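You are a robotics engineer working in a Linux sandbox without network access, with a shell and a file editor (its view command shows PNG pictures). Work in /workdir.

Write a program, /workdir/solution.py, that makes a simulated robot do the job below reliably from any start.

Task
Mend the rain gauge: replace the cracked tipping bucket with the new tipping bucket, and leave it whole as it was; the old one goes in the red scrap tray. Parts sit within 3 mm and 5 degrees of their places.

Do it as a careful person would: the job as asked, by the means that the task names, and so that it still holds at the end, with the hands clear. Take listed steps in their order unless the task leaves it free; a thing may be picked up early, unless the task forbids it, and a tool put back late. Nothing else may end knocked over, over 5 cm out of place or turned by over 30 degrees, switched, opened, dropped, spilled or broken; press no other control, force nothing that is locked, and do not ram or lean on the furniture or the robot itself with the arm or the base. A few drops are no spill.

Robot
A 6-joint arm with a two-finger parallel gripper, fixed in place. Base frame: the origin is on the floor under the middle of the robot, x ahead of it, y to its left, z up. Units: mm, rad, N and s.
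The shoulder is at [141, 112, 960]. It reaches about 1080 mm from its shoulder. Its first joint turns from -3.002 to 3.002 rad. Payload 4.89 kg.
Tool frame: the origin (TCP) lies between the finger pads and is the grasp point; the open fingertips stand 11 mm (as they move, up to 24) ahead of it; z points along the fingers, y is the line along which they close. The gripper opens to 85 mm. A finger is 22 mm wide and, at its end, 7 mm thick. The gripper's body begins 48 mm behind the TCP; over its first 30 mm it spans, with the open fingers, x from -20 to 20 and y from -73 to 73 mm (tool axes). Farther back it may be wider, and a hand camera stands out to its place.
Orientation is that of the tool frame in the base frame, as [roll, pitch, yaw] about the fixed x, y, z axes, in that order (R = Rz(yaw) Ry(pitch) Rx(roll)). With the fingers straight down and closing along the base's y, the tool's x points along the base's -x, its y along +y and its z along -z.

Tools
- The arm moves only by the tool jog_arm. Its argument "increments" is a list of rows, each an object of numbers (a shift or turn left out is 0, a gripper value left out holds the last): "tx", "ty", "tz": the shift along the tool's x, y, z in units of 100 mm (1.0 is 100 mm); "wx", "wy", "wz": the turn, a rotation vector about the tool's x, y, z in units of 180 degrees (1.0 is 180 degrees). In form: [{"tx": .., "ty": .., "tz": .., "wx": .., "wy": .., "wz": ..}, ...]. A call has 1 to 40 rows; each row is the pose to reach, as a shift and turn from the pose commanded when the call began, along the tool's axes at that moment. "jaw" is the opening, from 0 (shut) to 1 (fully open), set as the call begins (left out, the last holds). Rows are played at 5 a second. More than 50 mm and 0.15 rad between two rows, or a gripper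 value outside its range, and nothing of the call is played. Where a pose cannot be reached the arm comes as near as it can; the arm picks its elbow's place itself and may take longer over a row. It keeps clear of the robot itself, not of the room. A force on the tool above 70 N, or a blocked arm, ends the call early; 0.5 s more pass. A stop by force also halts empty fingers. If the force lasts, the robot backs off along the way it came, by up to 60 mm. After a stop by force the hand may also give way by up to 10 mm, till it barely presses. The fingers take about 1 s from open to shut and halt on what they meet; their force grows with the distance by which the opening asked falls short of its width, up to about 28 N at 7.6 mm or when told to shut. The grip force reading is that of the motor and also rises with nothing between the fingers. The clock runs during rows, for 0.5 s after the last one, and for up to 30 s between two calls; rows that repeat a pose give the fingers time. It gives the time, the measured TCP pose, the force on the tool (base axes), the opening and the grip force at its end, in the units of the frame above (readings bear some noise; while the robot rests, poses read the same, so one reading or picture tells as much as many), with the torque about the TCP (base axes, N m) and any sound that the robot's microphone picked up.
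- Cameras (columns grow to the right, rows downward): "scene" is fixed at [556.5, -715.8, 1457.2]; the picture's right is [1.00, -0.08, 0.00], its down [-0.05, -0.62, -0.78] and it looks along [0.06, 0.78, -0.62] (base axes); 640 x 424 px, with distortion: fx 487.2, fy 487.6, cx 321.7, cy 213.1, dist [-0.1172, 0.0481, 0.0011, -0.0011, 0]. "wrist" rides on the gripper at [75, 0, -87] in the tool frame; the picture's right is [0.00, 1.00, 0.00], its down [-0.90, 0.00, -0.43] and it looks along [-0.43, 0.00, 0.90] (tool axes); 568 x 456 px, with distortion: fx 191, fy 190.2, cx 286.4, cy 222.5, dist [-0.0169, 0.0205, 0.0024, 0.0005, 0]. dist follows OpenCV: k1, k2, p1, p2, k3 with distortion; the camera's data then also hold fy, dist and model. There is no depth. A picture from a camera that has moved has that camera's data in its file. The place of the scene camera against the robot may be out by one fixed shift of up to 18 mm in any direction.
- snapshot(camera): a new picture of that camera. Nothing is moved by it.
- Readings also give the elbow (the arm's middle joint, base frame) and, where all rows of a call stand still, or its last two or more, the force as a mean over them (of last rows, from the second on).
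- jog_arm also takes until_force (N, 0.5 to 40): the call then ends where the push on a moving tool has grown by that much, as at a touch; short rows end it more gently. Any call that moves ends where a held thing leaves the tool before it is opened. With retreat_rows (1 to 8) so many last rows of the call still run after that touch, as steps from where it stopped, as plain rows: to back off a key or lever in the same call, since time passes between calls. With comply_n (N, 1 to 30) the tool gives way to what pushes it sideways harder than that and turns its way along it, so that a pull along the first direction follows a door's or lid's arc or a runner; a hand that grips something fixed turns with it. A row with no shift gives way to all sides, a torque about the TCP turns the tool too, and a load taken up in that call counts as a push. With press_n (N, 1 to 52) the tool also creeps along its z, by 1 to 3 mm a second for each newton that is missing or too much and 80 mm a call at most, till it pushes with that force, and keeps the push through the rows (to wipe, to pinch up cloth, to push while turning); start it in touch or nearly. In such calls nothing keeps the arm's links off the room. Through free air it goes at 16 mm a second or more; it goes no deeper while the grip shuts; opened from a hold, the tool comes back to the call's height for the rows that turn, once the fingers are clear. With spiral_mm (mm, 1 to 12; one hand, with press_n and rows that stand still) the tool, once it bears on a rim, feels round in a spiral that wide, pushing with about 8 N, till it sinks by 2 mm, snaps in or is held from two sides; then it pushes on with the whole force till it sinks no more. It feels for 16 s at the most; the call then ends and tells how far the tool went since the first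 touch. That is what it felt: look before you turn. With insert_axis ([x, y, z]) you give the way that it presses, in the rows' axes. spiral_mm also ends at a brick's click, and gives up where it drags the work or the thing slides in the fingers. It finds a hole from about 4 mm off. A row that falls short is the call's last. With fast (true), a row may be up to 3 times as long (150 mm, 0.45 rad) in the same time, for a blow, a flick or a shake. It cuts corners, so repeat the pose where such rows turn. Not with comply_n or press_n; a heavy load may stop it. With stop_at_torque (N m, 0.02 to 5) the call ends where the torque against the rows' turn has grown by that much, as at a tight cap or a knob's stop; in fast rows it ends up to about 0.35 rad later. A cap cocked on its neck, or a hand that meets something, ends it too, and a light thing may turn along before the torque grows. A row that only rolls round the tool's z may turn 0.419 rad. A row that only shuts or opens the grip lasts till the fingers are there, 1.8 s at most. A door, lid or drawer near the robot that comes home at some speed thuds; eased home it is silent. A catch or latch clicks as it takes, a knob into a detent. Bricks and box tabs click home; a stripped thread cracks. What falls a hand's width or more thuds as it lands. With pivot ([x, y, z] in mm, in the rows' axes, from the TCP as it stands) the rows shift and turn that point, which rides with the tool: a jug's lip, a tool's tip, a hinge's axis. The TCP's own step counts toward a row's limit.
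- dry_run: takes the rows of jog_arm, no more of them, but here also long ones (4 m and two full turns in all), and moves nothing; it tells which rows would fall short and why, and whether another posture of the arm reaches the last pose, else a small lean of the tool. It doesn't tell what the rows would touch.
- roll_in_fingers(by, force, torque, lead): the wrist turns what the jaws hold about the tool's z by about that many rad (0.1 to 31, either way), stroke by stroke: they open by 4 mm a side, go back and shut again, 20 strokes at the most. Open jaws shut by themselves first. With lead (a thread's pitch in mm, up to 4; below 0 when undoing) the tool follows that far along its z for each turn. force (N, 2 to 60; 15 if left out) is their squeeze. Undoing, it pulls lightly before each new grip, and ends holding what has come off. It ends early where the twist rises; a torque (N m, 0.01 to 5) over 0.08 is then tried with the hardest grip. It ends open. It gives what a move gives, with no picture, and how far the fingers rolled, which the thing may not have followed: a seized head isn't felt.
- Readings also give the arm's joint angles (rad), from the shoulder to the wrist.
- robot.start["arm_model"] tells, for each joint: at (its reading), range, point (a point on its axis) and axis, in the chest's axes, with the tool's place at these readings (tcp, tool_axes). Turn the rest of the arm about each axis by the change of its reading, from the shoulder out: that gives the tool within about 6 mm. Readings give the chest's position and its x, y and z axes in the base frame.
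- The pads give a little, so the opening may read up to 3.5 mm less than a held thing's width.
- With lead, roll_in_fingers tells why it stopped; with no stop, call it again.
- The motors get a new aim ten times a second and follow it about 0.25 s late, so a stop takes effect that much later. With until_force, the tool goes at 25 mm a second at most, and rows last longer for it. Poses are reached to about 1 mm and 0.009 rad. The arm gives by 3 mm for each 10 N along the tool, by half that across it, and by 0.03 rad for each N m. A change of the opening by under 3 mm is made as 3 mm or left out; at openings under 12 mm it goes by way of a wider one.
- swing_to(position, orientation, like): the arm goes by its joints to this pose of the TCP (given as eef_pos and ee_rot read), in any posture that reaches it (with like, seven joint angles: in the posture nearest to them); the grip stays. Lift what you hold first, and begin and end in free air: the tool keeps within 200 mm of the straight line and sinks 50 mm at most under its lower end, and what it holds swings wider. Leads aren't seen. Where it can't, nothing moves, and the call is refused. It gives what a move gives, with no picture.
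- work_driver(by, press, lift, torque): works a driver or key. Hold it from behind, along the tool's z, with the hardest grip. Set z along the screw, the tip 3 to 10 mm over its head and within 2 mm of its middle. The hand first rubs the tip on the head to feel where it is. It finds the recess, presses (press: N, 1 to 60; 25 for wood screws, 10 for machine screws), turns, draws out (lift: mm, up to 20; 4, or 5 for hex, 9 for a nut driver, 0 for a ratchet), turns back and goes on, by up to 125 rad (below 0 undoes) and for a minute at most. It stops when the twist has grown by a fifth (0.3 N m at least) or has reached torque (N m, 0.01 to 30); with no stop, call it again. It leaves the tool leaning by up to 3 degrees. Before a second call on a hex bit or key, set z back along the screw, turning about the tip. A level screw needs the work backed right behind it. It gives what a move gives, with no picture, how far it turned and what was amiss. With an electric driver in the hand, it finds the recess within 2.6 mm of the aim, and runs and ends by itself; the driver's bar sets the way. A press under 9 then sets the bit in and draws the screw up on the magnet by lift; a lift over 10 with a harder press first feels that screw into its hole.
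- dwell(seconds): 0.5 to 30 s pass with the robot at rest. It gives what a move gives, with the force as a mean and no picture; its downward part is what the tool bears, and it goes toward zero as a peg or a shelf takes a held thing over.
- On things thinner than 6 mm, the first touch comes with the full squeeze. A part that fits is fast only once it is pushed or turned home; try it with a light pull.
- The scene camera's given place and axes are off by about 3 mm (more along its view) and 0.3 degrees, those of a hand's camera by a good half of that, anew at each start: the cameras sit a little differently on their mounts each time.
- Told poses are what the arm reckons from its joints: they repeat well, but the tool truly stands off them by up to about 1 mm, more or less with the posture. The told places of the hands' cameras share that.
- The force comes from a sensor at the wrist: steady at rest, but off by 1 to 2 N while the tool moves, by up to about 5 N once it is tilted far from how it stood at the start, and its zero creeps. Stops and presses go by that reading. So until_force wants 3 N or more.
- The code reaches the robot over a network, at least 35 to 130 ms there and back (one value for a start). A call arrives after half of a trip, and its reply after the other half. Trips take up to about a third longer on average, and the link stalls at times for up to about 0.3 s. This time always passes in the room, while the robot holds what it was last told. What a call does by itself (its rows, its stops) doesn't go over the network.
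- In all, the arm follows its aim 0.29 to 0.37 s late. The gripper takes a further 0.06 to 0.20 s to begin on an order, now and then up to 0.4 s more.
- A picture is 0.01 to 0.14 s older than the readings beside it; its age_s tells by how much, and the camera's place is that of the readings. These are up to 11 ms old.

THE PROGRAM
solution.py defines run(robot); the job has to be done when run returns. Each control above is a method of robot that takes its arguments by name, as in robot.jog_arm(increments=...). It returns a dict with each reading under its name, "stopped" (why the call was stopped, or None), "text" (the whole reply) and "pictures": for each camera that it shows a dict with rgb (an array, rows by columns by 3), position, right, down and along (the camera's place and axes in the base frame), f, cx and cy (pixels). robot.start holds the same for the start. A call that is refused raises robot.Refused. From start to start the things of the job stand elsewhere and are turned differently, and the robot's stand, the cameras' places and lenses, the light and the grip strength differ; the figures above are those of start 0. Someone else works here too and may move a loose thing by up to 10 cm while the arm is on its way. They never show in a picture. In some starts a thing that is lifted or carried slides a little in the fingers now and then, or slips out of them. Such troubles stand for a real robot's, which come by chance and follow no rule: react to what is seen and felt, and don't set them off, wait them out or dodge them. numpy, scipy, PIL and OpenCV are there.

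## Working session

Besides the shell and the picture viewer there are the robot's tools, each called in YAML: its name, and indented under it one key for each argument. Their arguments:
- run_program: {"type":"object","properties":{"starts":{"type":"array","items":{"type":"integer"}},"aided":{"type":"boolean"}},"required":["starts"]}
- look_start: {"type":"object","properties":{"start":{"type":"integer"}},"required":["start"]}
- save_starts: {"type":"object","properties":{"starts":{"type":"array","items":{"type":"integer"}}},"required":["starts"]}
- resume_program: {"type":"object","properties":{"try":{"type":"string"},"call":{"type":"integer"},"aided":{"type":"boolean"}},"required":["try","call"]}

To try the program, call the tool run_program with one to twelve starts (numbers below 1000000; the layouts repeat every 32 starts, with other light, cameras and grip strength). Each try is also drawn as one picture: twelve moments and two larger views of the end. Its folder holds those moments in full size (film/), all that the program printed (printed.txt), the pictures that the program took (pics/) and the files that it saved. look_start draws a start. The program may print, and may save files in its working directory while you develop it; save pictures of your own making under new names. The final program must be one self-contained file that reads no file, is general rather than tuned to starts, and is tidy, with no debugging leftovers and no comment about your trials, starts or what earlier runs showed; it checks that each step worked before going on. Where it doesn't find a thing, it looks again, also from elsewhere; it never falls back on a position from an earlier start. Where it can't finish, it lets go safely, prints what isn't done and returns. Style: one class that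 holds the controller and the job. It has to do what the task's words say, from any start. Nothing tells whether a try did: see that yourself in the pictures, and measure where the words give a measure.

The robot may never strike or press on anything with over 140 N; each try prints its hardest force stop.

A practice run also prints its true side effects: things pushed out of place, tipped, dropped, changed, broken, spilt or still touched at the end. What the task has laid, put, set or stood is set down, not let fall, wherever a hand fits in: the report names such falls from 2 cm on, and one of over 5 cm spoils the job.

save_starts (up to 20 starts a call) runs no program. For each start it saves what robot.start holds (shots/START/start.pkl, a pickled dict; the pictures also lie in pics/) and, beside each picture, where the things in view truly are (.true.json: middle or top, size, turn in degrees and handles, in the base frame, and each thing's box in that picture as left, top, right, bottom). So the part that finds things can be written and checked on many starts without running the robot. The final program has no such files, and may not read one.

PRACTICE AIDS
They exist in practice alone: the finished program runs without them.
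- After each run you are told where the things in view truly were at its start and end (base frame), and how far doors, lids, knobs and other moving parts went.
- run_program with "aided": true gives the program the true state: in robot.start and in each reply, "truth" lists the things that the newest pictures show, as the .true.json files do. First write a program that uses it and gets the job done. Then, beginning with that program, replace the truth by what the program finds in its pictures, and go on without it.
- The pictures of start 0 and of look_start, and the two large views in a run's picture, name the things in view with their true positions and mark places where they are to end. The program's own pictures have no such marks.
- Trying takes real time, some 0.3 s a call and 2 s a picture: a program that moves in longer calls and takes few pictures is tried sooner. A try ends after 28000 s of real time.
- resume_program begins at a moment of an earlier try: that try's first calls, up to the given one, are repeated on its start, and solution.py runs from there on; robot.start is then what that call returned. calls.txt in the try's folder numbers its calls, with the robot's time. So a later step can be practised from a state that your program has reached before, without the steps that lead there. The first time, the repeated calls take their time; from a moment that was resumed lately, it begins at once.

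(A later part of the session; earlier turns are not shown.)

```bash
cd /workdir && cat dev/job.py
```

```text
# ---------------------------------------------------------------- the robot at work

DOWN = frame(turn=(np.pi, 0, 0))    # the tool over a thing: fingers down, closing along its y
CRUISE_Z = BOARD_Z + 132            # here the empty hand passes over the whole gauge
WRIST = 242.0                       # from the wrist's centre to the TCP
SIDESTEP = 133.3                    # from the arm's plane to the wrist's centre
KNUCKLE = 100.0                     # from the forearm's end to the wrist's centre
ARM = 813.0                         # from the shoulder to the forearm's end, nearly stretched


class GaugeMender:
    """Controller and job. A step that does not work out raises RuntimeError and is done anew."""

    def __init__(self, robot):
        self.robot = robot
        self.read(robot.start)
        self.aim = self.tool            # the pose last commanded
        self.axis = np.array(robot.start['arm_model']['point'][0][:2])
        self.shoulder_z = robot.start['chest position'][2]
        self.lenses = []                # the wrist camera's told pose in the tool frame
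        self.mount = np.eye(4)          # its correction
        self.board = None
        self.places = {}                # where each thing was last seen
        self.blocked = []               # where something unseen was in the way
        self.part = None                # the part being worked on
        self.held = None                # the part that the fingers hold
        self.hold = None                # its pose in the tool frame
        self.span = 0.0                 # its width between the fingers

    # ------------------------------------------------------------ moving

    def read(self, reply):
        self.reading = reply
        self.tool = frame(reply['eef_pos'], Rotation.from_euler('xyz', reply['ee_rot']).as_rotvec())

    def jog(self, poses, **options):
        """Play these tool poses as rows; tells whether a touch ended the call."""
        steps = [inv(self.aim) @ pose for pose in poses]
        rows = [np.r_[step[:3, 3] / 100, turn_of(step) / np.pi].tolist() for step in steps]
        rows = [dict(zip(('tx', 'ty', 'tz', 'wx', 'wy', 'wz'), row)) for row in rows]
        self.read(self.robot.jog_arm(increments=rows, **options))
        stopped = self.reading['stopped'] or 'a pose is out of reach' * ('out of reach' in self.reading['text'])
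        touched = 'as much as was asked' in stopped
        if touched:
            path = [self.aim] + poses
            between = [a @ frame(f * (inv(a) @ b)[:3, 3], f * turn_of(inv(a) @ b))
                       for a, b in zip(path, path[1:]) for f in np.linspace(0, 1, 20)]
            self.aim = min(between, key=lambda pose: np.dot(apart(pose, self.tool), (1, 50)))
        else:
            self.aim = self.tool if stopped else poses[-1]
        if self.held and (self.reading['width'] < self.span - 4 or 'left the tool' in stopped):
            raise RuntimeError(f'the {self.forget_load(BOARD_Z)} slipped out of the fingers')
        if stopped and not touched:
            raise RuntimeError(stopped)
        return touched

    def forget_load(self, z):
        """Take the held part as standing under the hand at this height; gives its name."""
        name, self.held, pose = self.held, None, self.tool @ self.hold
        self.places[name] = level(apply(pose, (0, 0, THINGS[name].hub)), z, yaw_of(pose))
        return name

    def pan(self, pose):
        """The first joint's angle for the tool at this pose."""
        x, y = pose[:2, 3] - self.axis
        return np.arctan2(y, x) - np.arcsin(SIDESTEP / np.hypot(x, y))

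    def roll(self, pose):
        """The last joint's angle for the tool at this pose."""
        return wrap(np.pi + self.pan(pose) - yaw_of(pose))

    def facing(self, pose):
        """This pose or its half-turned twin, whichever is easier on the wrist."""
        return min(pose, pose @ HALF_TURN, key=lambda twin: abs(self.roll(twin)))

    def reachable(self, pose):
        """This tool pose, leaned outward if the arm is too short for it."""
        outward = (pose[:2, 3] - self.axis) / norm(pose[:2, 3] - self.axis)
        for extra in np.radians(np.arange(36)):
            leaned = frame(turn=(outward[1] * extra, -outward[0] * extra, 0)) @ pose
            leaned[:3, 3] = pose[:3, 3]
            wrist, lean = apply(leaned, (0, 0, -WRIST)), np.arctan2(leaned[:2, 2] @ outward, -leaned[2, 2])
            across = np.sqrt(max(norm(wrist[:2] - self.axis) ** 2 - SIDESTEP ** 2, 0)) - KNUCKLE * np.cos(lean)
            if np.hypot(across, wrist[2] - KNUCKLE * np.sin(lean) - self.shoulder_z) < ARM:
                return leaned
        raise RuntimeError('a place is out of reach')

    def move(self, goal, speed=200.0, **options):
        """Go straight to a tool pose, the way round that the wrist allows; tells of a touch."""
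        start, way = self.aim, goal[:3, 3] - self.aim[:3, 3]
        spin = self.pan(goal) - self.pan(start) - self.roll(goal) + self.roll(start)
        tilt = turn_of(inv(frame(turn=(0, 0, spin)) @ start) @ goal)
        count = int(1.25 * max(5 * norm(way) / speed, (abs(spin) + norm(tilt)) / 0.13)) + 1
        shares = np.arange(1, count + 1) / count
        shares -= np.sin(2 * np.pi * shares) / (8 * np.pi)
        poses = [frame(start[:3, 3] + f * way, (0, 0, f * spin)) @ frame(turn=turn_of(start)) @ frame(turn=f * tilt)
                 for f in shares] + [goal]
        for first in range(0, len(poses), 40):
            if self.jog(poses[first:first + 40], **options):
                return True
        error = self.tool[:3, 3] - goal[:3, 3]
        if norm(way) > 20:
            self.aim = frame(error * (1 if norm(error) > 3 else 0.3)) @ goal
        return False

    def set_jaws(self, opening):
        self.jog([self.aim] * 2, jaw=min(opening / 85, 1))

    def at_height(self, pose, z):
        return raised(pose, z - pose[2, 3])

    def rise(self, z):
        """Lift the tool straight up to this height, unless it is there already."""
        if self.aim[2, 3] < z - 2:
            self.move(self.at_height(self.aim, z), 80 if self.held else 150)

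    def descend(self, goal, speed=25.0):
        """Go down to a tool pose or to the first touch; tells how far above the pose it ended."""
        self.move(goal, speed, until_force=4)
        return self.tool[2, 3] - goal[2, 3]

    def gaps(self, points, name):
        """How far these points of the board's plane are from a thing."""
        local = (points - self.places[name][:2, 3]) @ level((0, 0), 0, yaw_of(self.places[name]))[:2, :2]
        return norm(np.maximum(abs(local) - np.array(THINGS[name].size[:2]) / 2, 0), axis=-1)

    def safe_height(self, goal):
        """The height at which the hand and its load pass over everything on the way to a pose."""
        tops = {name: apply(pose, bulk(name))[:, 2].max() for name, pose in self.places.items() if name != self.held}
        if not self.held:
            return max(CRUISE_Z, max(tops.values(), default=0) + 35)
        hang = max(pose[2, 3] - apply(pose @ self.hold, bulk(self.held))[:, 2].min()
                   for pose in (self.aim, self.reachable(goal)))
        radius = np.hypot(*THINGS[self.held].size[:2]) / 2
        z = BOARD_Z + 35 + hang
        for name, top in tops.items():
            gap = self.gaps(np.linspace(self.aim[:2, 3], goal[:2, 3], 30), name).min()
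            if gap < 140:
                z = max(z, top + 10 + (hang if gap < radius + 40 else 0))
        return z

    def travel(self, goal, z=0.0):
        """Cross over to above a tool pose, at a safe height and at least at z."""
        here, there = (complex(*pose[:2, 3] - self.axis) for pose in (self.aim, goal))
        if abs(np.angle(there) - np.angle(here)) > 1.2:
            # A straight way would cut in too close to the robot.
            halfway = np.exp((np.log(here) + np.log(there)) / 2)
            self.travel(frame((*self.axis + (halfway.real, halfway.imag) - self.aim[:2, 3], 0)) @ self.aim, z)
        z = max(z, self.safe_height(goal))
        self.rise(z)
        if self.held:
            z = max(z, self.aim[2, 3])
        self.move(self.reachable(self.at_height(goal, z)), 90 if self.held else 200)

    # ------------------------------------------------------------ seeing

    def look(self, name=None):
        """A wrist picture; the hand, its load and whatever may hide the named thing are masked."""
        view = make_view(self.robot.snapshot(camera='wrist')['pictures']['wrist'], self.mount)
        self.lenses.append(inv(self.tool) @ view.told)
        lens = np.mean(self.lenses, 0)
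        view.tool = view.told @ inv(frame(lens[:3, 3], turn_of(lens)))
        view.hidden = paint(view, hand_solids(self.reading['width']), view.tool, 3)
        if self.held not in (None, name):
            view.hidden |= paint(view, [bulk(self.held)], view.tool @ self.hold, 3)
        for other, solids in ((COVER, [bulk(COVER)]), (CLIP, BRIDGE), (BASE, SLITS if name == NEW else [])):
            if name not in (None, COVER, other, self.held) and other in self.places and other != self.held:
                view.hidden |= paint(view, solids, self.places[other], 2)
        return view

    def spot(self, view, name):
        """The pose of a thing that stands upright in a picture, or None."""
        thing, last = THINGS[name], self.places.get(name)
        if name in (COVER, BASE):
            yaws = yaw_of(last) + np.radians(np.arange(-45, 46, 3))
            guesses = [scan(view, name, last[2, 3], last[:2, 3], 130, yaws)[0]]
        else:
            heights = {BOARD_Z, BOARD_Z if last is None else last[2, 3]}
            turns = np.outer(np.radians(np.arange(0, 180, 6)), (0, 0, 1))
            matches = [match for patch in find_patches(view, name, self.board) for z in heights
                       for match in match_patches([view], [patch], thing.shape, turns, z)[:1]]
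            guesses = [pose for overlap, pose in sorted(matches, key=lambda match: -match[0]) if overlap > 0.6]
            if name == TRAY:
                return guesses[0] if guesses else None
        reaches = (1.5, 1.5, 1) if name == BASE else (6, 4, 3, 2, 1.5, 1.5)
        fits = [fit_shape([view], thing.shape, thing.colour, guess, (3, 3, 0, 0, 0, 0.1), reaches=reaches)
                for guess in guesses[:4] + ([] if last is None else [last])]
        best = max(fits, key=lambda fit: fit.support, default=None)
        return best.pose if best and best.support > thing.proof else None

    def enter(self, name, pose):
        """Keep a thing's place; the cover and the base keep their way round too."""
        pose = twin_near(pose, self.places[name]) if name in self.places else self.facing(pose)
        self.places[name] = pose if name in (COVER, BASE) or abs(self.roll(pose)) < 2 else pose @ HALF_TURN

    def note(self, name, view=None):
        """Enter the place of a thing if a picture shows it upright; tells whether it does."""
        pose = self.spot(view or self.look(name), name)
        if pose is not None:
            self.enter(name, pose)
        return pose is not None

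    def examine(self, name, point):
        """Enter the pose of a part that lies anyhow near a point; tells whether it is there."""
        views, ahead = [], self.pan(frame(point)) + np.pi
        for turn in (-2, 0, 2):
            self.travel(level(point, 0, ahead + turn) @ DOWN, CRUISE_Z + THINGS[name].size[2] - 20)
            views.append(self.look(name))
        pose = fit_freely(views, name, self.board, point)
        if pose is None:
            return False
        if alike(pose, self.seat(name), 4, 0.2):
            pose = self.seat(name)
        elif alike(pose, level(pose[:2, 3], BOARD_Z, yaw_of(pose)), 2.5, 0.12):
            pose = level(pose[:2, 3], BOARD_Z, yaw_of(pose))
        self.enter(name, pose)
        return True

    def search(self, name):
        """Look for a thing, upright or fallen: where it last was, then all over the board."""
        thing, last = THINGS[name], self.places.get(name, self.aim)
        last = level(last[:2, 3], last[2, 3], yaw_of(last))
        stations = [self.board @ frame((along, 0, 0), (0, 0, np.pi / 2)) for along in (-260, 0, 260)]
        stations.sort(key=lambda station: apart(station, last)[0])
        stations = [station @ frame(turn=(0, 0, turn)) for turn in (0, np.pi / 2, -np.pi / 2) for station in stations]
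        tried = []
        for station in [last] + stations:
            outward = station[:2, 3] - self.axis
            station = level(self.axis + outward * min(1, 850 / norm(outward)), 0, yaw_of(station))
            self.travel(self.facing(station) @ DOWN, CRUISE_Z + 80)
            if not self.held:
                self.set_jaws(85)
            view, centre = self.look(name), np.concatenate(thing.shape).mean(0)
            if self.note(name, view):
                if name != TRAY:
                    self.examine(name, apply(self.places[name], centre))
                return
            points = [(ground(view, centroid(patch), BOARD_Z + centre[2] + 5), patch.sum())
                      for patch in ([] if name == TRAY else find_patches(view, name, self.board))]
            for point, area in sorted(points, key=lambda pair: norm(pair[0] - last[:3, 3])):
                fresh = all(norm(point - other) > 20 for other in tried)
                if fresh and 0.3 < area / max(paint(view, thing.shape, frame(point - centre)).sum(), 1) < 3:
                    tried.append(point)
                    if self.examine(name, point):
                        return
        raise RuntimeError(f'the {name} is nowhere to be seen')

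    def stands(self, name):
        """Whether a thing was last seen upright."""
        return self.places[name][2, 2] > 0.99999

    def find(self, name):
        """Bring the hand over a thing and measure its pose; a fallen part is stood up first."""
        for _ in range(5):
            self.stand_up(name)
            guess = self.places[name]
            self.travel(guess @ DOWN)
            if not self.note(name):
                self.search(name)
            elif alike(self.places[name], guess, 12, 0.2):
                return self.places[name]
        raise RuntimeError(f'the {name} could not be pinned down')

    def wide_views(self):
        """The first scene picture, then more pictures with the arm swung round step by step."""
        yield make_view(self.robot.start['pictures']['scene']), self.axis + (250, 0), 1000
        for azimuth in np.linspace(1.5, -1.5, 5) * np.copysign(1, self.aim[1, 3]):
            outward = np.array([np.cos(azimuth), np.sin(azimuth)])
            self.travel(level(self.axis + 520 * outward, 0, azimuth + np.pi / 2) @ DOWN, CRUISE_Z + 180)
            yield self.look(), self.axis + 700 * outward, 400
            yield make_view(self.robot.snapshot(camera='scene')['pictures']['scene']), self.axis + (250, 0), 1000

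    def survey(self):
        """Find the gauge, the board, the tray and the new bucket."""
< truncated lines 277-294 >
...ew], gauge)
        self.calibrate(overview)
        overview.hidden |= paint(overview, [bulk(COVER)], self.places[COVER], 2)
        for name in (TRAY, NEW):
            if not self.note(name, overview):
                self.search(name)

    def calibrate(self, overview):
        """Measure the gauge's pose and the camera's true mount from several views of the mouth."""
        views, cover = [overview], self.places[COVER]
        for turn in (np.copysign(np.pi / 2, self.roll(cover)), 0):
            self.travel(cover @ frame(turn=(0, 0, turn)) @ DOWN, CRUISE_Z + 10)
            views.append(self.look())
        for close in (False, True):
            if close:
                self.descend(self.reachable(raised(cover, THINGS[COVER].grip + 10) @ DOWN))
                views.append(self.look())
            fit = fit_shape(views, MOUTH, DARK, cover, (5, 5, 0, 0, 0, 0.05), (2.5,) * 3 + (0.003,) * 3,
                            (8, 6, 4, 3, 2, 1.5, 1.5))
            if fit.support < 0.6:
                raise RuntimeError('the views of the gauge disagree')
            cover, self.mount = fit.pose, self.mount @ fit.mount
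            for view in views:
                view.camera = view.told @ self.mount
        self.places[BASE] = self.at_height(cover, BOARD_Z)
        for name in (COVER, CLIP, OLD):
            self.places[name] = self.seat(name)

    def seat(self, name):
        return raised(self.places[BASE], THINGS[name].home)

    def sits(self, name):
        """Whether a picture from above shows a part in its seat."""
        thing, hub = THINGS[name], frame((0, 0, THINGS[name].hub))
        self.travel(self.seat(name) @ DOWN)
        fit = fit_shape([self.look(name)], [solid - hub[:3, 3] for solid in thing.shape], thing.colour,
                        self.seat(name) @ hub, (1, 1, 3, 0.02, 0.1, 0.03))
        return fit.support > thing.proof and alike(fit.pose, self.seat(name) @ hub, 3, 0.3)

    def sight_base(self):
        """Check from beside the gauge, where the load hides nothing, that it stands as it did."""
        base = self.places[BASE]
        stations = [base @ frame((0, side, 0)) for side in (-110, 110)]
        for station in sorted(stations, key=lambda station: apart(station, self.aim)[0]):
            self.travel(station @ DOWN)
            if self.note(BASE):
                if alike(self.places[BASE], base, 1.2, 0.02):
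                    self.places[BASE] = base
                return

    def check_hold(self):
        """Measure how the held part sits in the fingers, where it may have slid or swung."""
        view, thing = self.look(self.held), THINGS[self.held]
        pinch = frame((0, 0, 0.68 * thing.size[2]))
        shape = [solid - pinch[:3, 3] for solid in thing.shape]
        best = None
        for slide, swing in product((0, -4, -8, -12, 4), (0, 0.15, -0.15)):
            guess = view.tool @ self.hold @ pinch @ frame((0, 0, slide), (0, swing, 0))
            fit = fit_shape([view], shape, thing.colour, guess, (1, 0.4, 3, 0.002, 0.05, 0.004))
            if best is None or fit.support > max(best.support + 0.1, 0.8):
                best = fit
            if best.support > 0.85:
                break
        if best.support > 0.7:
            self.hold = inv(view.tool) @ best.pose @ inv(pinch)

    # ------------------------------------------------------------ handling

    def grip(self, name, width):
        """Shut the fingers on a part of this width and draw it up."""
        opening = self.reading['width']
        self.set_jaws(0)
        if abs(self.reading['width'] - width) > 3.5:
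            self.set_jaws(opening)
            raise RuntimeError(f'the fingers missed the {name}')
        self.held, self.hold, self.span = name, inv(self.tool) @ self.places[name], self.reading['width']
        self.move(raised(self.aim, 14), 20)

    def pick(self, name):
        """Take a part from wherever it is."""
        self.part = name
        thing, pose = THINGS[name], self.find(name)
        if name == COVER and abs(pose - self.seat(name))[2, 3] < 0.1 and not alike(pose, self.seat(name), 4, 0.1):
            self.enter(BASE, self.at_height(pose, BOARD_Z))
        self.set_jaws(thing.size[1] + 20)
        if self.descend(self.reachable(raised(pose, thing.grip) @ DOWN)) > 2.5:
            raise RuntimeError(f'the way to the {name} is blocked')
        if not self.note(name) or not alike(self.places[name], pose, 4, 0.1):
            raise RuntimeError(f'the {name} is no longer where it was')
        self.grip(name, thing.size[1])
        # The fingers have centred the part between them and squared it.
        self.hold = frame(self.hold[:3, 3] * (1, 0, 1), turn_of(self.hold @ DOWN) * (0, 1, 0)) @ DOWN
        self.check_hold()

    def let_go(self, z):
        """Leave the held part standing at this height and draw the hand up."""
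        self.forget_load(z)
        self.set_jaws(self.span + 10)
        self.move(raised(self.aim, 40), 60)
        self.rise(CRUISE_Z)
        self.move(self.reachable(level(self.aim[:2, 3], self.aim[2, 3], yaw_of(self.aim)) @ DOWN))
        self.set_jaws(85)

    def put_down(self, place, floor=BOARD_Z):
        """Set the held part down by touch, turned like this pose, on a floor of this height."""
        goal = self.reachable(self.at_height(place, floor) @ inv(self.hold))
        goal = raised(goal, floor - apply(goal @ self.hold, bulk(self.held))[:, 2].min())
        self.travel(goal)
        if self.descend(raised(goal, 16)) > 2 or self.descend(raised(goal, -12), 10) > 26:
            self.blocked.append(place[:2, 3])
            raise RuntimeError(f'something is in the way of the {self.held}')
        self.let_go(floor)

    def free_place(self, name, turning=False):
        """A clear place near the hand, with room for a part and the fingers or for turning it."""
        thing = THINGS[name]
        size = (260, 80) if turning else (max(thing.size[0], 30), thing.size[1] + 20)
        room = box(np.linspace(-0.5, 0.5, 11) * size[0], np.linspace(-0.5, 0.5, 5) * size[1], [0])
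        centres = apply(self.board, box(np.arange(-360, 361, 15), np.arange(-135, 136, 15), [0]))
        outward = centres[:, :2] - self.axis
        toll = norm(centres[:, :2] - self.aim[:2, 3], axis=1)
        toll += 1e4 * (abs(norm(outward, axis=1) - 640) > (170 if turning else 220))
        for xy in self.blocked:
            toll += 1e3 * (norm(centres[:, :2] - xy, axis=1) < 80)
        choices = []
        for turn in np.radians(np.arange(-90, 90, 15)):
            yaw = yaw_of(self.aim) + turn
            points = centres[:, None] + apply(frame(turn=(0, 0, yaw)), room)
            gap = np.min([self.gaps(points[..., :2], other).min(1) for other in self.places if other != name], 0)
            margin = (BOARD_SIZE / 2 - abs(apply(inv(self.board), points)[..., :2])).min((1, 2))
            cost = toll + 30 * abs(turn) - 10 * np.minimum(gap, 40 if turning else 75)
            cost += 1e4 * (margin < (-20 if turning else 30))
            if turning:
                # A hand that tilts along the arm would bring the forearm down on the bench.
                cost += 1e4 * (abs(outward @ (np.cos(yaw), np.sin(yaw))) > 0.35 * norm(outward, axis=1))
            choices.append((cost.min(), level(centres[cost.argmin()], BOARD_Z, yaw)))
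        return self.facing(min(choices, key=lambda choice: choice[0])[1])

    def stand_up(self, name):
        """Fetch a fallen part to a clear place and set it upright there, by quarter turns."""
        thing, place = THINGS[name], None
        for _ in range(5):
            if self.stands(name):
                return
            pose = self.places[name]
            across = 1 if abs(pose[2, 1]) < 0.75 or name == COVER else 0
            hub, (x, y, z), width = apply(pose, (0, 0, thing.hub)), pose[:3, across], thing.size[across]
            axes = self.facing(level(hub, hub[2], np.arctan2(-x, y)) @ frame(turn=(np.arcsin(z), 0, 0)))
            lean = np.arctan2(pose[:3, 2] @ axes[:3, 0], pose[:3, 2] @ axes[:3, 2])
            if place is not None and alike(self.at_height(axes, BOARD_Z), place, 40, 0.35) and abs(lean) > 0.8:
                # The hand tilts away from the camera's side to grip, and towards it to set down.
                axes, lean = axes @ HALF_TURN if lean > 0 else axes, -abs(lean)
                tilt, turn, place = -np.pi / 4, min(-lean, np.pi / 2), level(hub, BOARD_Z, yaw_of(axes))
            else:
                tilt, turn, place = 0, np.pi / 2 * np.round(lean / (np.pi / 2)) - lean, None
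            grasp = self.reachable(axes @ frame(turn=(0, tilt, 0))
                                   @ frame((0, 0, thing.grip - thing.hub if across else 8)) @ DOWN)
            lowest = apply(grasp, np.concatenate(hand_solids(width)))[:, 2].min()
            grasp = grasp @ frame((0, 0, max(apply(pose, bulk(name))[:, 2].min() + 2 - lowest, 0) / grasp[2, 2]))
            self.travel(grasp)
            self.set_jaws(width + 12)
            gap = self.descend(grasp)
            if gap > 1.5:
                self.move(raised(self.aim, 2), 20)
            self.grip(name, width)
            place = self.free_place(name, turning=True) if place is None else place
            self.put_down(place @ frame(turn=(0, turn, 0)) @ inv(axes) @ pose)
            self.search(name)
        raise RuntimeError(f'the {name} cannot be stood up')

    def align(self, pose):
        """Bring the held part to a pose more closely than a single move does."""
        goal = self.reachable(pose @ inv(self.hold))
        for _ in range(5):
            self.jog([raised(goal, 5) @ frame(turn=(0.02, 0.02, 0)), goal, goal], until_force=6)
            miss = (pose - self.tool @ self.hold)[:3, 3] * (1, 1, 0)
            if norm(miss) < 0.4:
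                break
            if norm(miss) > 1:
                goal = frame(miss) @ goal
            else:
                # The first joint is too coarse for so small a step, so the wrist makes it.
                x, y, _ = miss @ goal[:3, :3] / (WRIST + self.hold[2, 3])
                goal = goal @ frame((0, 0, -WRIST), (-y, x, 0)) @ frame((0, 0, WRIST))

    def press_home(self, home_z, rest):
        """Push the held part down in small steps until it snaps in; tells whether it did."""
        while 'snap' not in self.reading['text']:
            push = self.reading['contact_force'] - rest
            gap = self.tool[2, 3] - home_z
            if push[2] > (50 if gap < 3 else 12) or gap < -10:
                return False
            self.jog([frame((*push[:2] * 0.08, -2)) @ self.aim] * 3)
        return True

    def install(self):
        """Put the held part into its seat in the gauge."""
        name, thing = self.held, THINGS[self.held]
        self.sight_base()
        self.travel(self.seat(name) @ inv(self.hold))
        for offset in ((0, 0), (0, 0), (0, 1), (0, -1), (1.5, 0), (-1.5, 0)):
            self.check_hold()
            hover = raised(self.seat(name) @ frame((*offset, 0)), thing.hover)
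            if self.descend(self.reachable(hover @ inv(self.hold))) > 2:
                self.move(raised(self.aim, 10), 40)
                continue
            self.check_hold()
            self.align(hover)
            rest = np.array(self.reading['contact_force'])
            home_z = (self.seat(name) @ inv(self.hold))[2, 3]
            gap = self.descend(self.at_height(self.aim, home_z), 10)
            done = gap < 3.5 if name == NEW else self.press_home(home_z, rest)
            self.jog([frame(self.tool[:3, 3] - self.aim[:3, 3]) @ self.aim] * 2)
            if done:
                break
            self.move(self.at_height(self.aim, home_z + thing.hover + 5), 20)
        else:
            raise RuntimeError(f'the {name} does not go into its seat')
        self.let_go(self.seat(name)[2, 3])
        if not self.sits(name):
            raise RuntimeError(f'the {name} does not sit in its place')

    def recover(self):
        """Get the hand empty and clear, and the part it was working on standing."""
        if self.held:
            self.put_down(self.free_place(self.held))
        self.set_jaws(max(self.reading['width'], self.span + 10))
        self.rise(CRUISE_Z)
        if self.part:
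            self.search(self.part)
            if self.part != OLD or not self.scrapped():
                self.stand_up(self.part)

    # ------------------------------------------------------------ the job

    def take_off(self, name):
        self.pick(name)
        self.put_down(self.free_place(name))
        self.find(name)

    def scrapped(self):
        """Whether the cracked bucket was last seen lying inside the tray."""
        corners = apply(inv(self.places[TRAY]) @ self.places[OLD], bulk(OLD))
        return (abs(corners.mean(0)[:2]) < np.array(THINGS[TRAY].size[:2]) / 2 - 8).all() and corners[:, 2].min() < 10

    def scrap_old(self):
        if not self.scrapped():
            self.pick(OLD)
            self.put_down(self.find(TRAY), BOARD_Z + 4)
            if not self.note(OLD):
                self.search(OLD)
        self.find(TRAY)
        if not self.scrapped():
            raise RuntimeError(f'the {OLD} is not in the tray')

    def put_in(self, *names):
        for name in names:
            # A clip that fell on the gauge may have knocked the bucket out again.
            if name != NEW or not (alike(self.places[NEW], self.seat(NEW), 4, 0.2) and self.sits(NEW)):
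                self.pick(name)
                self.install()

    def attempt(self, step, *arguments):
        """Do a step, again after any trouble; tells whether it was done."""
        for retry in range(7):
            try:
                if retry:
                    self.recover()
                step(*arguments)
                return True
            except (RuntimeError, self.robot.Refused) as trouble:
                print(f'Trouble: {trouble}.')
        return False

    def give_up(self):
        """Set down whatever the hand holds, right where it is, and draw the hand up."""
        if self.held:
            self.descend(self.at_height(self.aim, BOARD_Z))
            self.let_go(BOARD_Z)
        self.rise(CRUISE_Z)

    def run(self):
        steps = [('find the gauge and the kit', self.survey),
                 (f'take off the {COVER}', self.take_off, COVER),
                 (f'take off the {CLIP}', self.take_off, CLIP),
                 (f'put the {OLD} in the tray', self.scrap_old),
                 (f'put in the {NEW} and the {CLIP}', self.put_in, NEW, CLIP),
                 (f'put back the {COVER}', self.put_in, COVER)]
        while steps and self.attempt(*steps[0][1:]):
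            steps.pop(0)
        if steps:
            self.part = None
            if not self.attempt(self.recover):
                self.attempt(self.give_up)
            print('Not done: ' + '; '.join(step[0] for step in steps) + '.')
        else:
            print('The rain gauge is mended.')


def run(robot):
    GaugeMender(robot).run()
```

```bash
cd /workdir && sed -n 270,300p dev/job.py; cat dev/probe.py dev/drop.py dev/build.sh dev/off.py dev/sum.py dev/pf.sh; cat /tmp/cfg.py
```

```text
            outward = np.array([np.cos(azimuth), np.sin(azimuth)])
            self.travel(level(self.axis + 520 * outward, 0, azimuth + np.pi / 2) @ DOWN, CRUISE_Z + 180)
            yield self.look(), self.axis + 700 * outward, 400
            yield make_view(self.robot.snapshot(camera='scene')['pictures']['scene']), self.axis + (250, 0), 1000

    def survey(self):
        """Find the gauge, the board, the tray and the new bucket."""
        self.places.clear()
        z = BOARD_Z + THINGS[COVER].home
        for wide, around, half in self.wide_views():
            guess, score = scan(wide, COVER, z, around, half, np.radians(np.arange(0, 180, 4)))
            outward = guess[:2, 3] - self.axis
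            if score < 0.5 or not 400 < norm(outward) < 1000:
                continue
            self.places[COVER] = self.facing(guess)
            station = level(guess[:2, 3] - 170 * outward / norm(outward), 0, np.arctan2(*outward[::-1]) + np.pi)
            self.travel(station @ DOWN, CRUISE_Z + 150)
            overview = self.look()
            if self.note(COVER, overview):
                break
        else:
            raise RuntimeError('the gauge is nowhere to be seen')
        gauge = self.places[COVER][:2, 3]
        wide.camera = frame((*(gauge - guess[:2, 3]), 0)) @ wide.camera
        self.board = find_board([wide, overview], gauge)
        self.calibrate(overview)
        overview.hidden |= paint(overview, [bulk(COVER)], self.places[COVER], 2)
        for name in (TRAY, NEW):
            if not self.note(name, overview):
                self.search(name)



# ---- practice probe
import json, builtins, functools
_f=open('trace.txt','w'); _log=[]; _truth={}; _depth=[0]; _calls=[0]
np.set_printoptions(precision=2,suppress=True,linewidth=250)
def say(*a): _f.write('  '*_depth[0]+' '.join(map(str,a))+'\n'); _f.flush()
def print(*a): say('PRINT',*a); builtins.print(*a)
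TN={BASE:'rain gauge base',COVER:'funnel cover',CLIP:'pivot clip',OLD:'cracked tipping bucket',NEW:'new tipping bucket',TRAY:'red scrap tray'}
def brief(x):
    if isinstance(x,np.ndarray) and x.shape==(4,4):
        return f"<{x[0,3]:.1f},{x[1,3]:.1f},{x[2,3]:.1f} y{np.degrees(yaw_of(x)):.1f} t{np.degrees(np.arccos(np.clip(abs(x[2,2]),0,1))):.1f}{'v' if x[2,2]<0 else ''}>"
    if isinstance(x,SimpleNamespace): return 'view' if hasattr(x,'rgb') else ''
    return f'{x:.1f}' if isinstance(x,float) else str(x)
def tr(n):
    t=_truth.get(TN[n]); return f"TRUE {t['centre']} z{t['foot_top_z']} y{t['yaw']} t{t['tilt']}" if t else ''
def wrapm(name,after=None,enter=True):
    if not hasattr(GaugeMender,name): return
    fn=getattr(GaugeMender,name)
    @functools.wraps(fn)
    def w(self,*a,**k):
        if enter: say(name,*map(brief,a))
        _depth[0]+=enter
        try: r=fn(self,*a,**k)
        finally: _depth[0]-=enter
        if after: after(self,r,*a,**k)
        return r
    setattr(GaugeMender,name,w)
for n in 'survey search find pick let_go put_down install sight_base recover take_off scrap_old put_in align examine sits grip give_up'.split(): wrapm(n)
wrapm('calibrate',lambda s,r,*a: say('MOUNT',s.mount[:3,3],turn_of(s.mount)*1e3,brief(s.places[COVER]),tr(COVER),'board',brief(s.board)))
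wrapm('spot',lambda s,r,v,n: say('SPOT',n,brief(r),tr(n)),False)
def _hold(s,r):
    p=s.tool@s.hold; say('HOLD',s.held,s.hold[:3,3],np.degrees(turn_of(s.hold@DOWN)),brief(p),tr(s.held))
wrapm('check_hold',_hold,False)
wrapm('press_home',lambda s,r,z,rest: say('PRESSED',s.held,r,f'gap {s.tool[2,3]-z:.1f}',s.reading['contact_force']-rest))
wrapm('descend',lambda s,r,*a,**k: say(f'GAP {r:.1f}',*(['foot',(inv(s.seat(s.held))@s.tool@s.hold)[:3,3]] if s.held else [])),False)
wrapm('examine',lambda s,r,n,p: say('EXAMINED',n,r,brief(s.places.get(n)),tr(n)),False)
wrapm('sits',lambda s,r,n: say('SITS',n,r,brief(s.seat(n)@frame((0,0,THINGS[n].hub))),tr(n)),False)
_fit=fit_shape
def fit_shape(*a,**k):
    r=_fit(*a,**k); say(f'  fit {r.support:.2f}',brief(r.pose)); return r
_jog=GaugeMender.jog
def jog(s,poses,**k):
    try: return _jog(s,poses,**k)
    finally:
        o=s.reading; extra=[l for l in o['text'].split('chest axes')[1].split('\n')[1:] if 'force on the tool changed' not in l and 'mean' not in l]
        say(f"#{_calls[0]} t={o['time_s']} {brief(s.tool)} e={s.tool[:3,3]-poses[-1][:3,3]} F={o['contact_force']} w={o['width']} g={o['grasp_force']}",'STOP' if o['stopped'] else '',extra or '')
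GaugeMender.jog=jog
class Spy:
    def __init__(s,r): s.r=r; s.start=r.start; s.Refused=r.Refused; s.last=r.start
    def jog_arm(s,**k): _calls[0]+=1; s.last=s.r.jog_arm(**k); return s.last
    def snapshot(s,**k):
        _calls[0]+=1; o=s.r.snapshot(**k)
        for t in o.get('truth') or []: _truth[t['name']]=t
        _log.append(dict(tag=str(_calls[0]),cam=k['camera'],pos=s.last['eef_pos'],rot=s.last['ee_rot'],width=s.last['width'],truth=o.get('truth'))); json.dump(_log,open('log.json','w'))
        say(f'#{_calls[0]} pic {len(_log)-1}'); return o
    def __getattr__(s,n): return getattr(s.r,n)
def run(robot):
    GaugeMender(Spy(robot)).run()


# ---- recovery test: let one part fall on purpose
import zlib
_travel=GaugeMender.travel
_plan={}
def _setup(robot):
    rng=np.random.default_rng(zlib.crc32(robot.start['pictures']['wrist']['rgb'].tobytes())+SALT)
    _plan.update(rng=rng,which=CASES[rng.integers(len(CASES))],picks=0,done=False)
_pick=GaugeMender.pick
def pick(s,name):
    _pick(s,name); _plan['picks']+=1
    if _plan['done'] or _plan['picks']!=_plan['which']: return
    _plan['done']=True; rng=_plan['rng']
    goal=(s.free_place(name) if _plan['picks']<3 else s.places[TRAY] if name==OLD else s.seat(name))@inv(s.hold)
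    near=rng.random()<NEAR
    f=rng.uniform(0,1); d=norm(goal[:2,3]-s.aim[:2,3])
    if near: f=rng.uniform(0,min(1,45/d)); f=f if _plan['picks']<4 and not (name==OLD and rng.random()<.5) else 1-f
    z=s.safe_height(goal); s.rise(z)
    A=s.aim; yaw=yaw_of(A)+f*wrap(yaw_of(goal)-yaw_of(A))
    P=level(A[:2,3]+f*(goal[:2,3]-A[:2,3]),z+3,yaw)@DOWN
    tilt=rng.uniform(-1,1)*TILT[name]
    s.move(s.reachable(P@frame(turn=(0,tilt,0))),90)
    say('DROP',_plan['picks'],name,f'f={f:.2f} tilt={tilt:.2f}',brief(s.tool),'rel base',(inv(s.places[BASE])@s.tool)[:3,3])
    builtins.print('DROP',_plan['picks'],name,(inv(s.places[BASE])@s.tool)[:3,3].round())
    s.forget_load(BOARD_Z); s.set_jaws(s.span+(16 if name in (OLD,NEW) else 8)); s.jog([s.aim]*3); s.move(raised(s.aim,25),60)
    raise RuntimeError('test drop')
GaugeMender.pick=pick
def run(robot):
    _setup(robot); GaugeMender(Spy(robot)).run()
cd /workdir; cat dev/vision.py dev/job.py $([ "$1" = final ] || echo dev/probe.py) $2 > solution.py; python3 -m py_compile solution.py && wc -l solution.py
import sys,json,glob,pickle,time
sys.path.insert(0,'/workdir/dev')
from vision import *
np.set_printoptions(precision=2,suppress=True,linewidth=200)
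TN={BASE:'rain gauge base',COVER:'funnel cover',CLIP:'pivot clip',OLD:'cracked tipping bucket',NEW:'new tipping bucket',TRAY:'red scrap tray'}
def load(d):
    log=json.load(open(d+'/log.json')); fs=sorted(glob.glob(d+'/pics/*.png'))[2:]
    assert len(fs)==len(log),(d,len(fs),len(log))
    for e,f in zip(log,fs):
        e['file']=f; e['T']={t['name']:t for t in e['truth'] or []}
        e['tool']=frame(e['pos'],Rotation.from_euler('xyz',e['rot']).as_rotvec())
    return log
def pic(f):
    p=json.load(open(f[:-4]+'.json')); p['rgb']=cv2.imread(f)[:,:,::-1].copy(); return p
def view(e,mount=np.eye(4)):
    v=make_view(pic(e['file']),mount)
    if e['cam']=='wrist': v.hidden=paint(v,hand_solids(e['width']),e['tool'],3)
    return v
def tagged(log,tag,k=0):
    m=[e for e in log if e['tag']==tag]; return m[k] if len(m)>k else None
def true(e,n):
    t=e['T'][TN.get(n,n)]; return level(t['centre'],t['foot_top_z'][0],np.radians(t['yaw']))
def err(p,t): 
    d=inv(t)@p; return np.r_[d[:3,3],np.degrees(wrap(2*yaw_of(d))/2)]
def calib(log):
    es=[tagged(log,t) for t in('side cover','high funnel cover','at funnel cover')]
    T=true(es[0],COVER)
    return fit_shape([view(e) for e in es],MOUTH,DARK,level(T[:2,3],754,yaw_of(es[2]['tool'])),[3,3,0,0,0,.03],[2,2,2,.002,.002,.002])
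def board_of(log):
    for e in log:
        if 'grey kit board' in e['T']: return raised(true(e,'grey kit board'),8)
RUNS=['runs/008_start28']+sorted(glob.glob('runs/009_*'))
def calib(log):
    es=[tagged(log,t) for t in('survey','side cover','high funnel cover','at funnel cover')]
    T=true(es[1],COVER); P0=level(T[:2,3],754,yaw_of(es[3]['tool']))
    a=fit_shape([view(e) for e in es[:3]],MOUTH,DARK,P0,[5,5,0,0,0,.05],[2.5,2.5,2.5,.003,.003,.003],reaches=(8,6,4,3,2,1.5,1.5))
    b=fit_shape([view(e,a.mount) for e in es],MOUTH,DARK,a.pose,[2,2,0,0,0,.01],[2,2,2,.002,.002,.002]); b.mount=a.mount@b.mount
    lens=np.mean([inv(e['tool'])@view(e).told for e in log if e['cam']=='wrist'],0)
    for e in log:
        if e['cam']=='wrist': e['tool']=view(e).told@inv(lens)
    return b
def overlay(v,solids,pose,box=None,sc=6,g=0.6,colour=None):
    pts,n=outline(v,solids,pose); px=project(v,apply(pose,pts))
    if box is None:
        a=project(v,apply(pose,np.concatenate(solids))); c=(a.min(0)+a.max(0))/2; h=max(np.ptp(a,axis=0))/2+10
        box=[int(c[0]-h),int(c[1]-h),int(c[0]+h),int(c[1]+h)]; sc=600/(box[2]-box[0])
    x0,y0,x1,y1=box; P=100
    im=cv2.copyMakeBorder(np.uint8(255*(v.rgb[...,::-1]/255)**g),P,P,P,P,0)[y0+P:y1+P,x0+P:x1+P]
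    im=cv2.resize(im,None,fx=sc,fy=sc,interpolation=cv2.INTER_CUBIC)
    if colour is not None: off,fall=find_edges(v.rgb@np.float32(colour),px,n,1.5)
    for i,p in enumerate(px):
        q=(p+0.5-(x0,y0))*sc
        c=(0,255,0) if colour is None or (abs(off[i])<.8 and fall[i]>6) else ((0,0,255) if fall[i]<=6 else (0,255,255))
        cv2.circle(im,(int(q[0]),int(q[1])),2,c,-1)
    return cv2.resize(im,(600,600))
def show(ims,cols=3,out='/tmp/m.png'):
    ims=list(ims)
    while len(ims)%cols: ims.append(ims[0]*0)
    cv2.imwrite(out,np.vstack([np.hstack(ims[i:i+cols]) for i in range(0,len(ims),cols)]))
import sys,re,glob
for d in sorted(glob.glob('runs/'+sys.argv[1]+'*')):
    L=open(d+'/trace.txt').read().split('\n'); out=[]; fits=[]; step=''; na=0
    for i,l in enumerate(L):
        s=l.strip()
        if s.startswith('fit'): fits.append(float(s.split()[1])); continue
        if s.startswith('HOLD'):
            m=re.match(r'HOLD (\w)\w* (\w+) \[(.*?)\] \[(.*?)\]',s); p=list(map(float,m[3].split())); r=list(map(float,m[4].split()))
            out.append(f"{m[1]}{p[0]:+.1f},{p[2]:.1f},{r[1]:+.1f}({max(fits):.2f}{'*' if len(fits)>1 else ''})")
        if s.startswith('SPOT') and fits and max(fits)<0.8: out.append(f"[{s.split()[2]} {max(fits):.2f}]")
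        if s.startswith('PRESSED'): out.append('P'+re.sub(r'\s+',' ',s.split(None,3)[3])+'\n    ')
        if s.startswith('PRINT T'): out.append('!!'+s[15:])
        if s.startswith('align'):
            n=0
            while L[i+1+n].startswith(l[:len(l)-len(s)]+'  '): n+=1
            out.append(f'A{n}')
        if s.startswith('put_in new'): out.append('\n    ')
        if not s.startswith('#'): fits=[]
    print(d[5:],' '.join(out).rstrip())
# usage: pf.sh run idx... -> file names of logged pictures
d=runs/$1; shift; for i in "$@"; do ls $d/pics/*.png | sed -n "$((i+3))p"; done
SALT=0; CASES=[2,2,5,5,3,4,4,1,6]; NEAR=0.5; TILT={CLIP:0.5,OLD:0.5,NEW:0.5,COVER:0.1}
```

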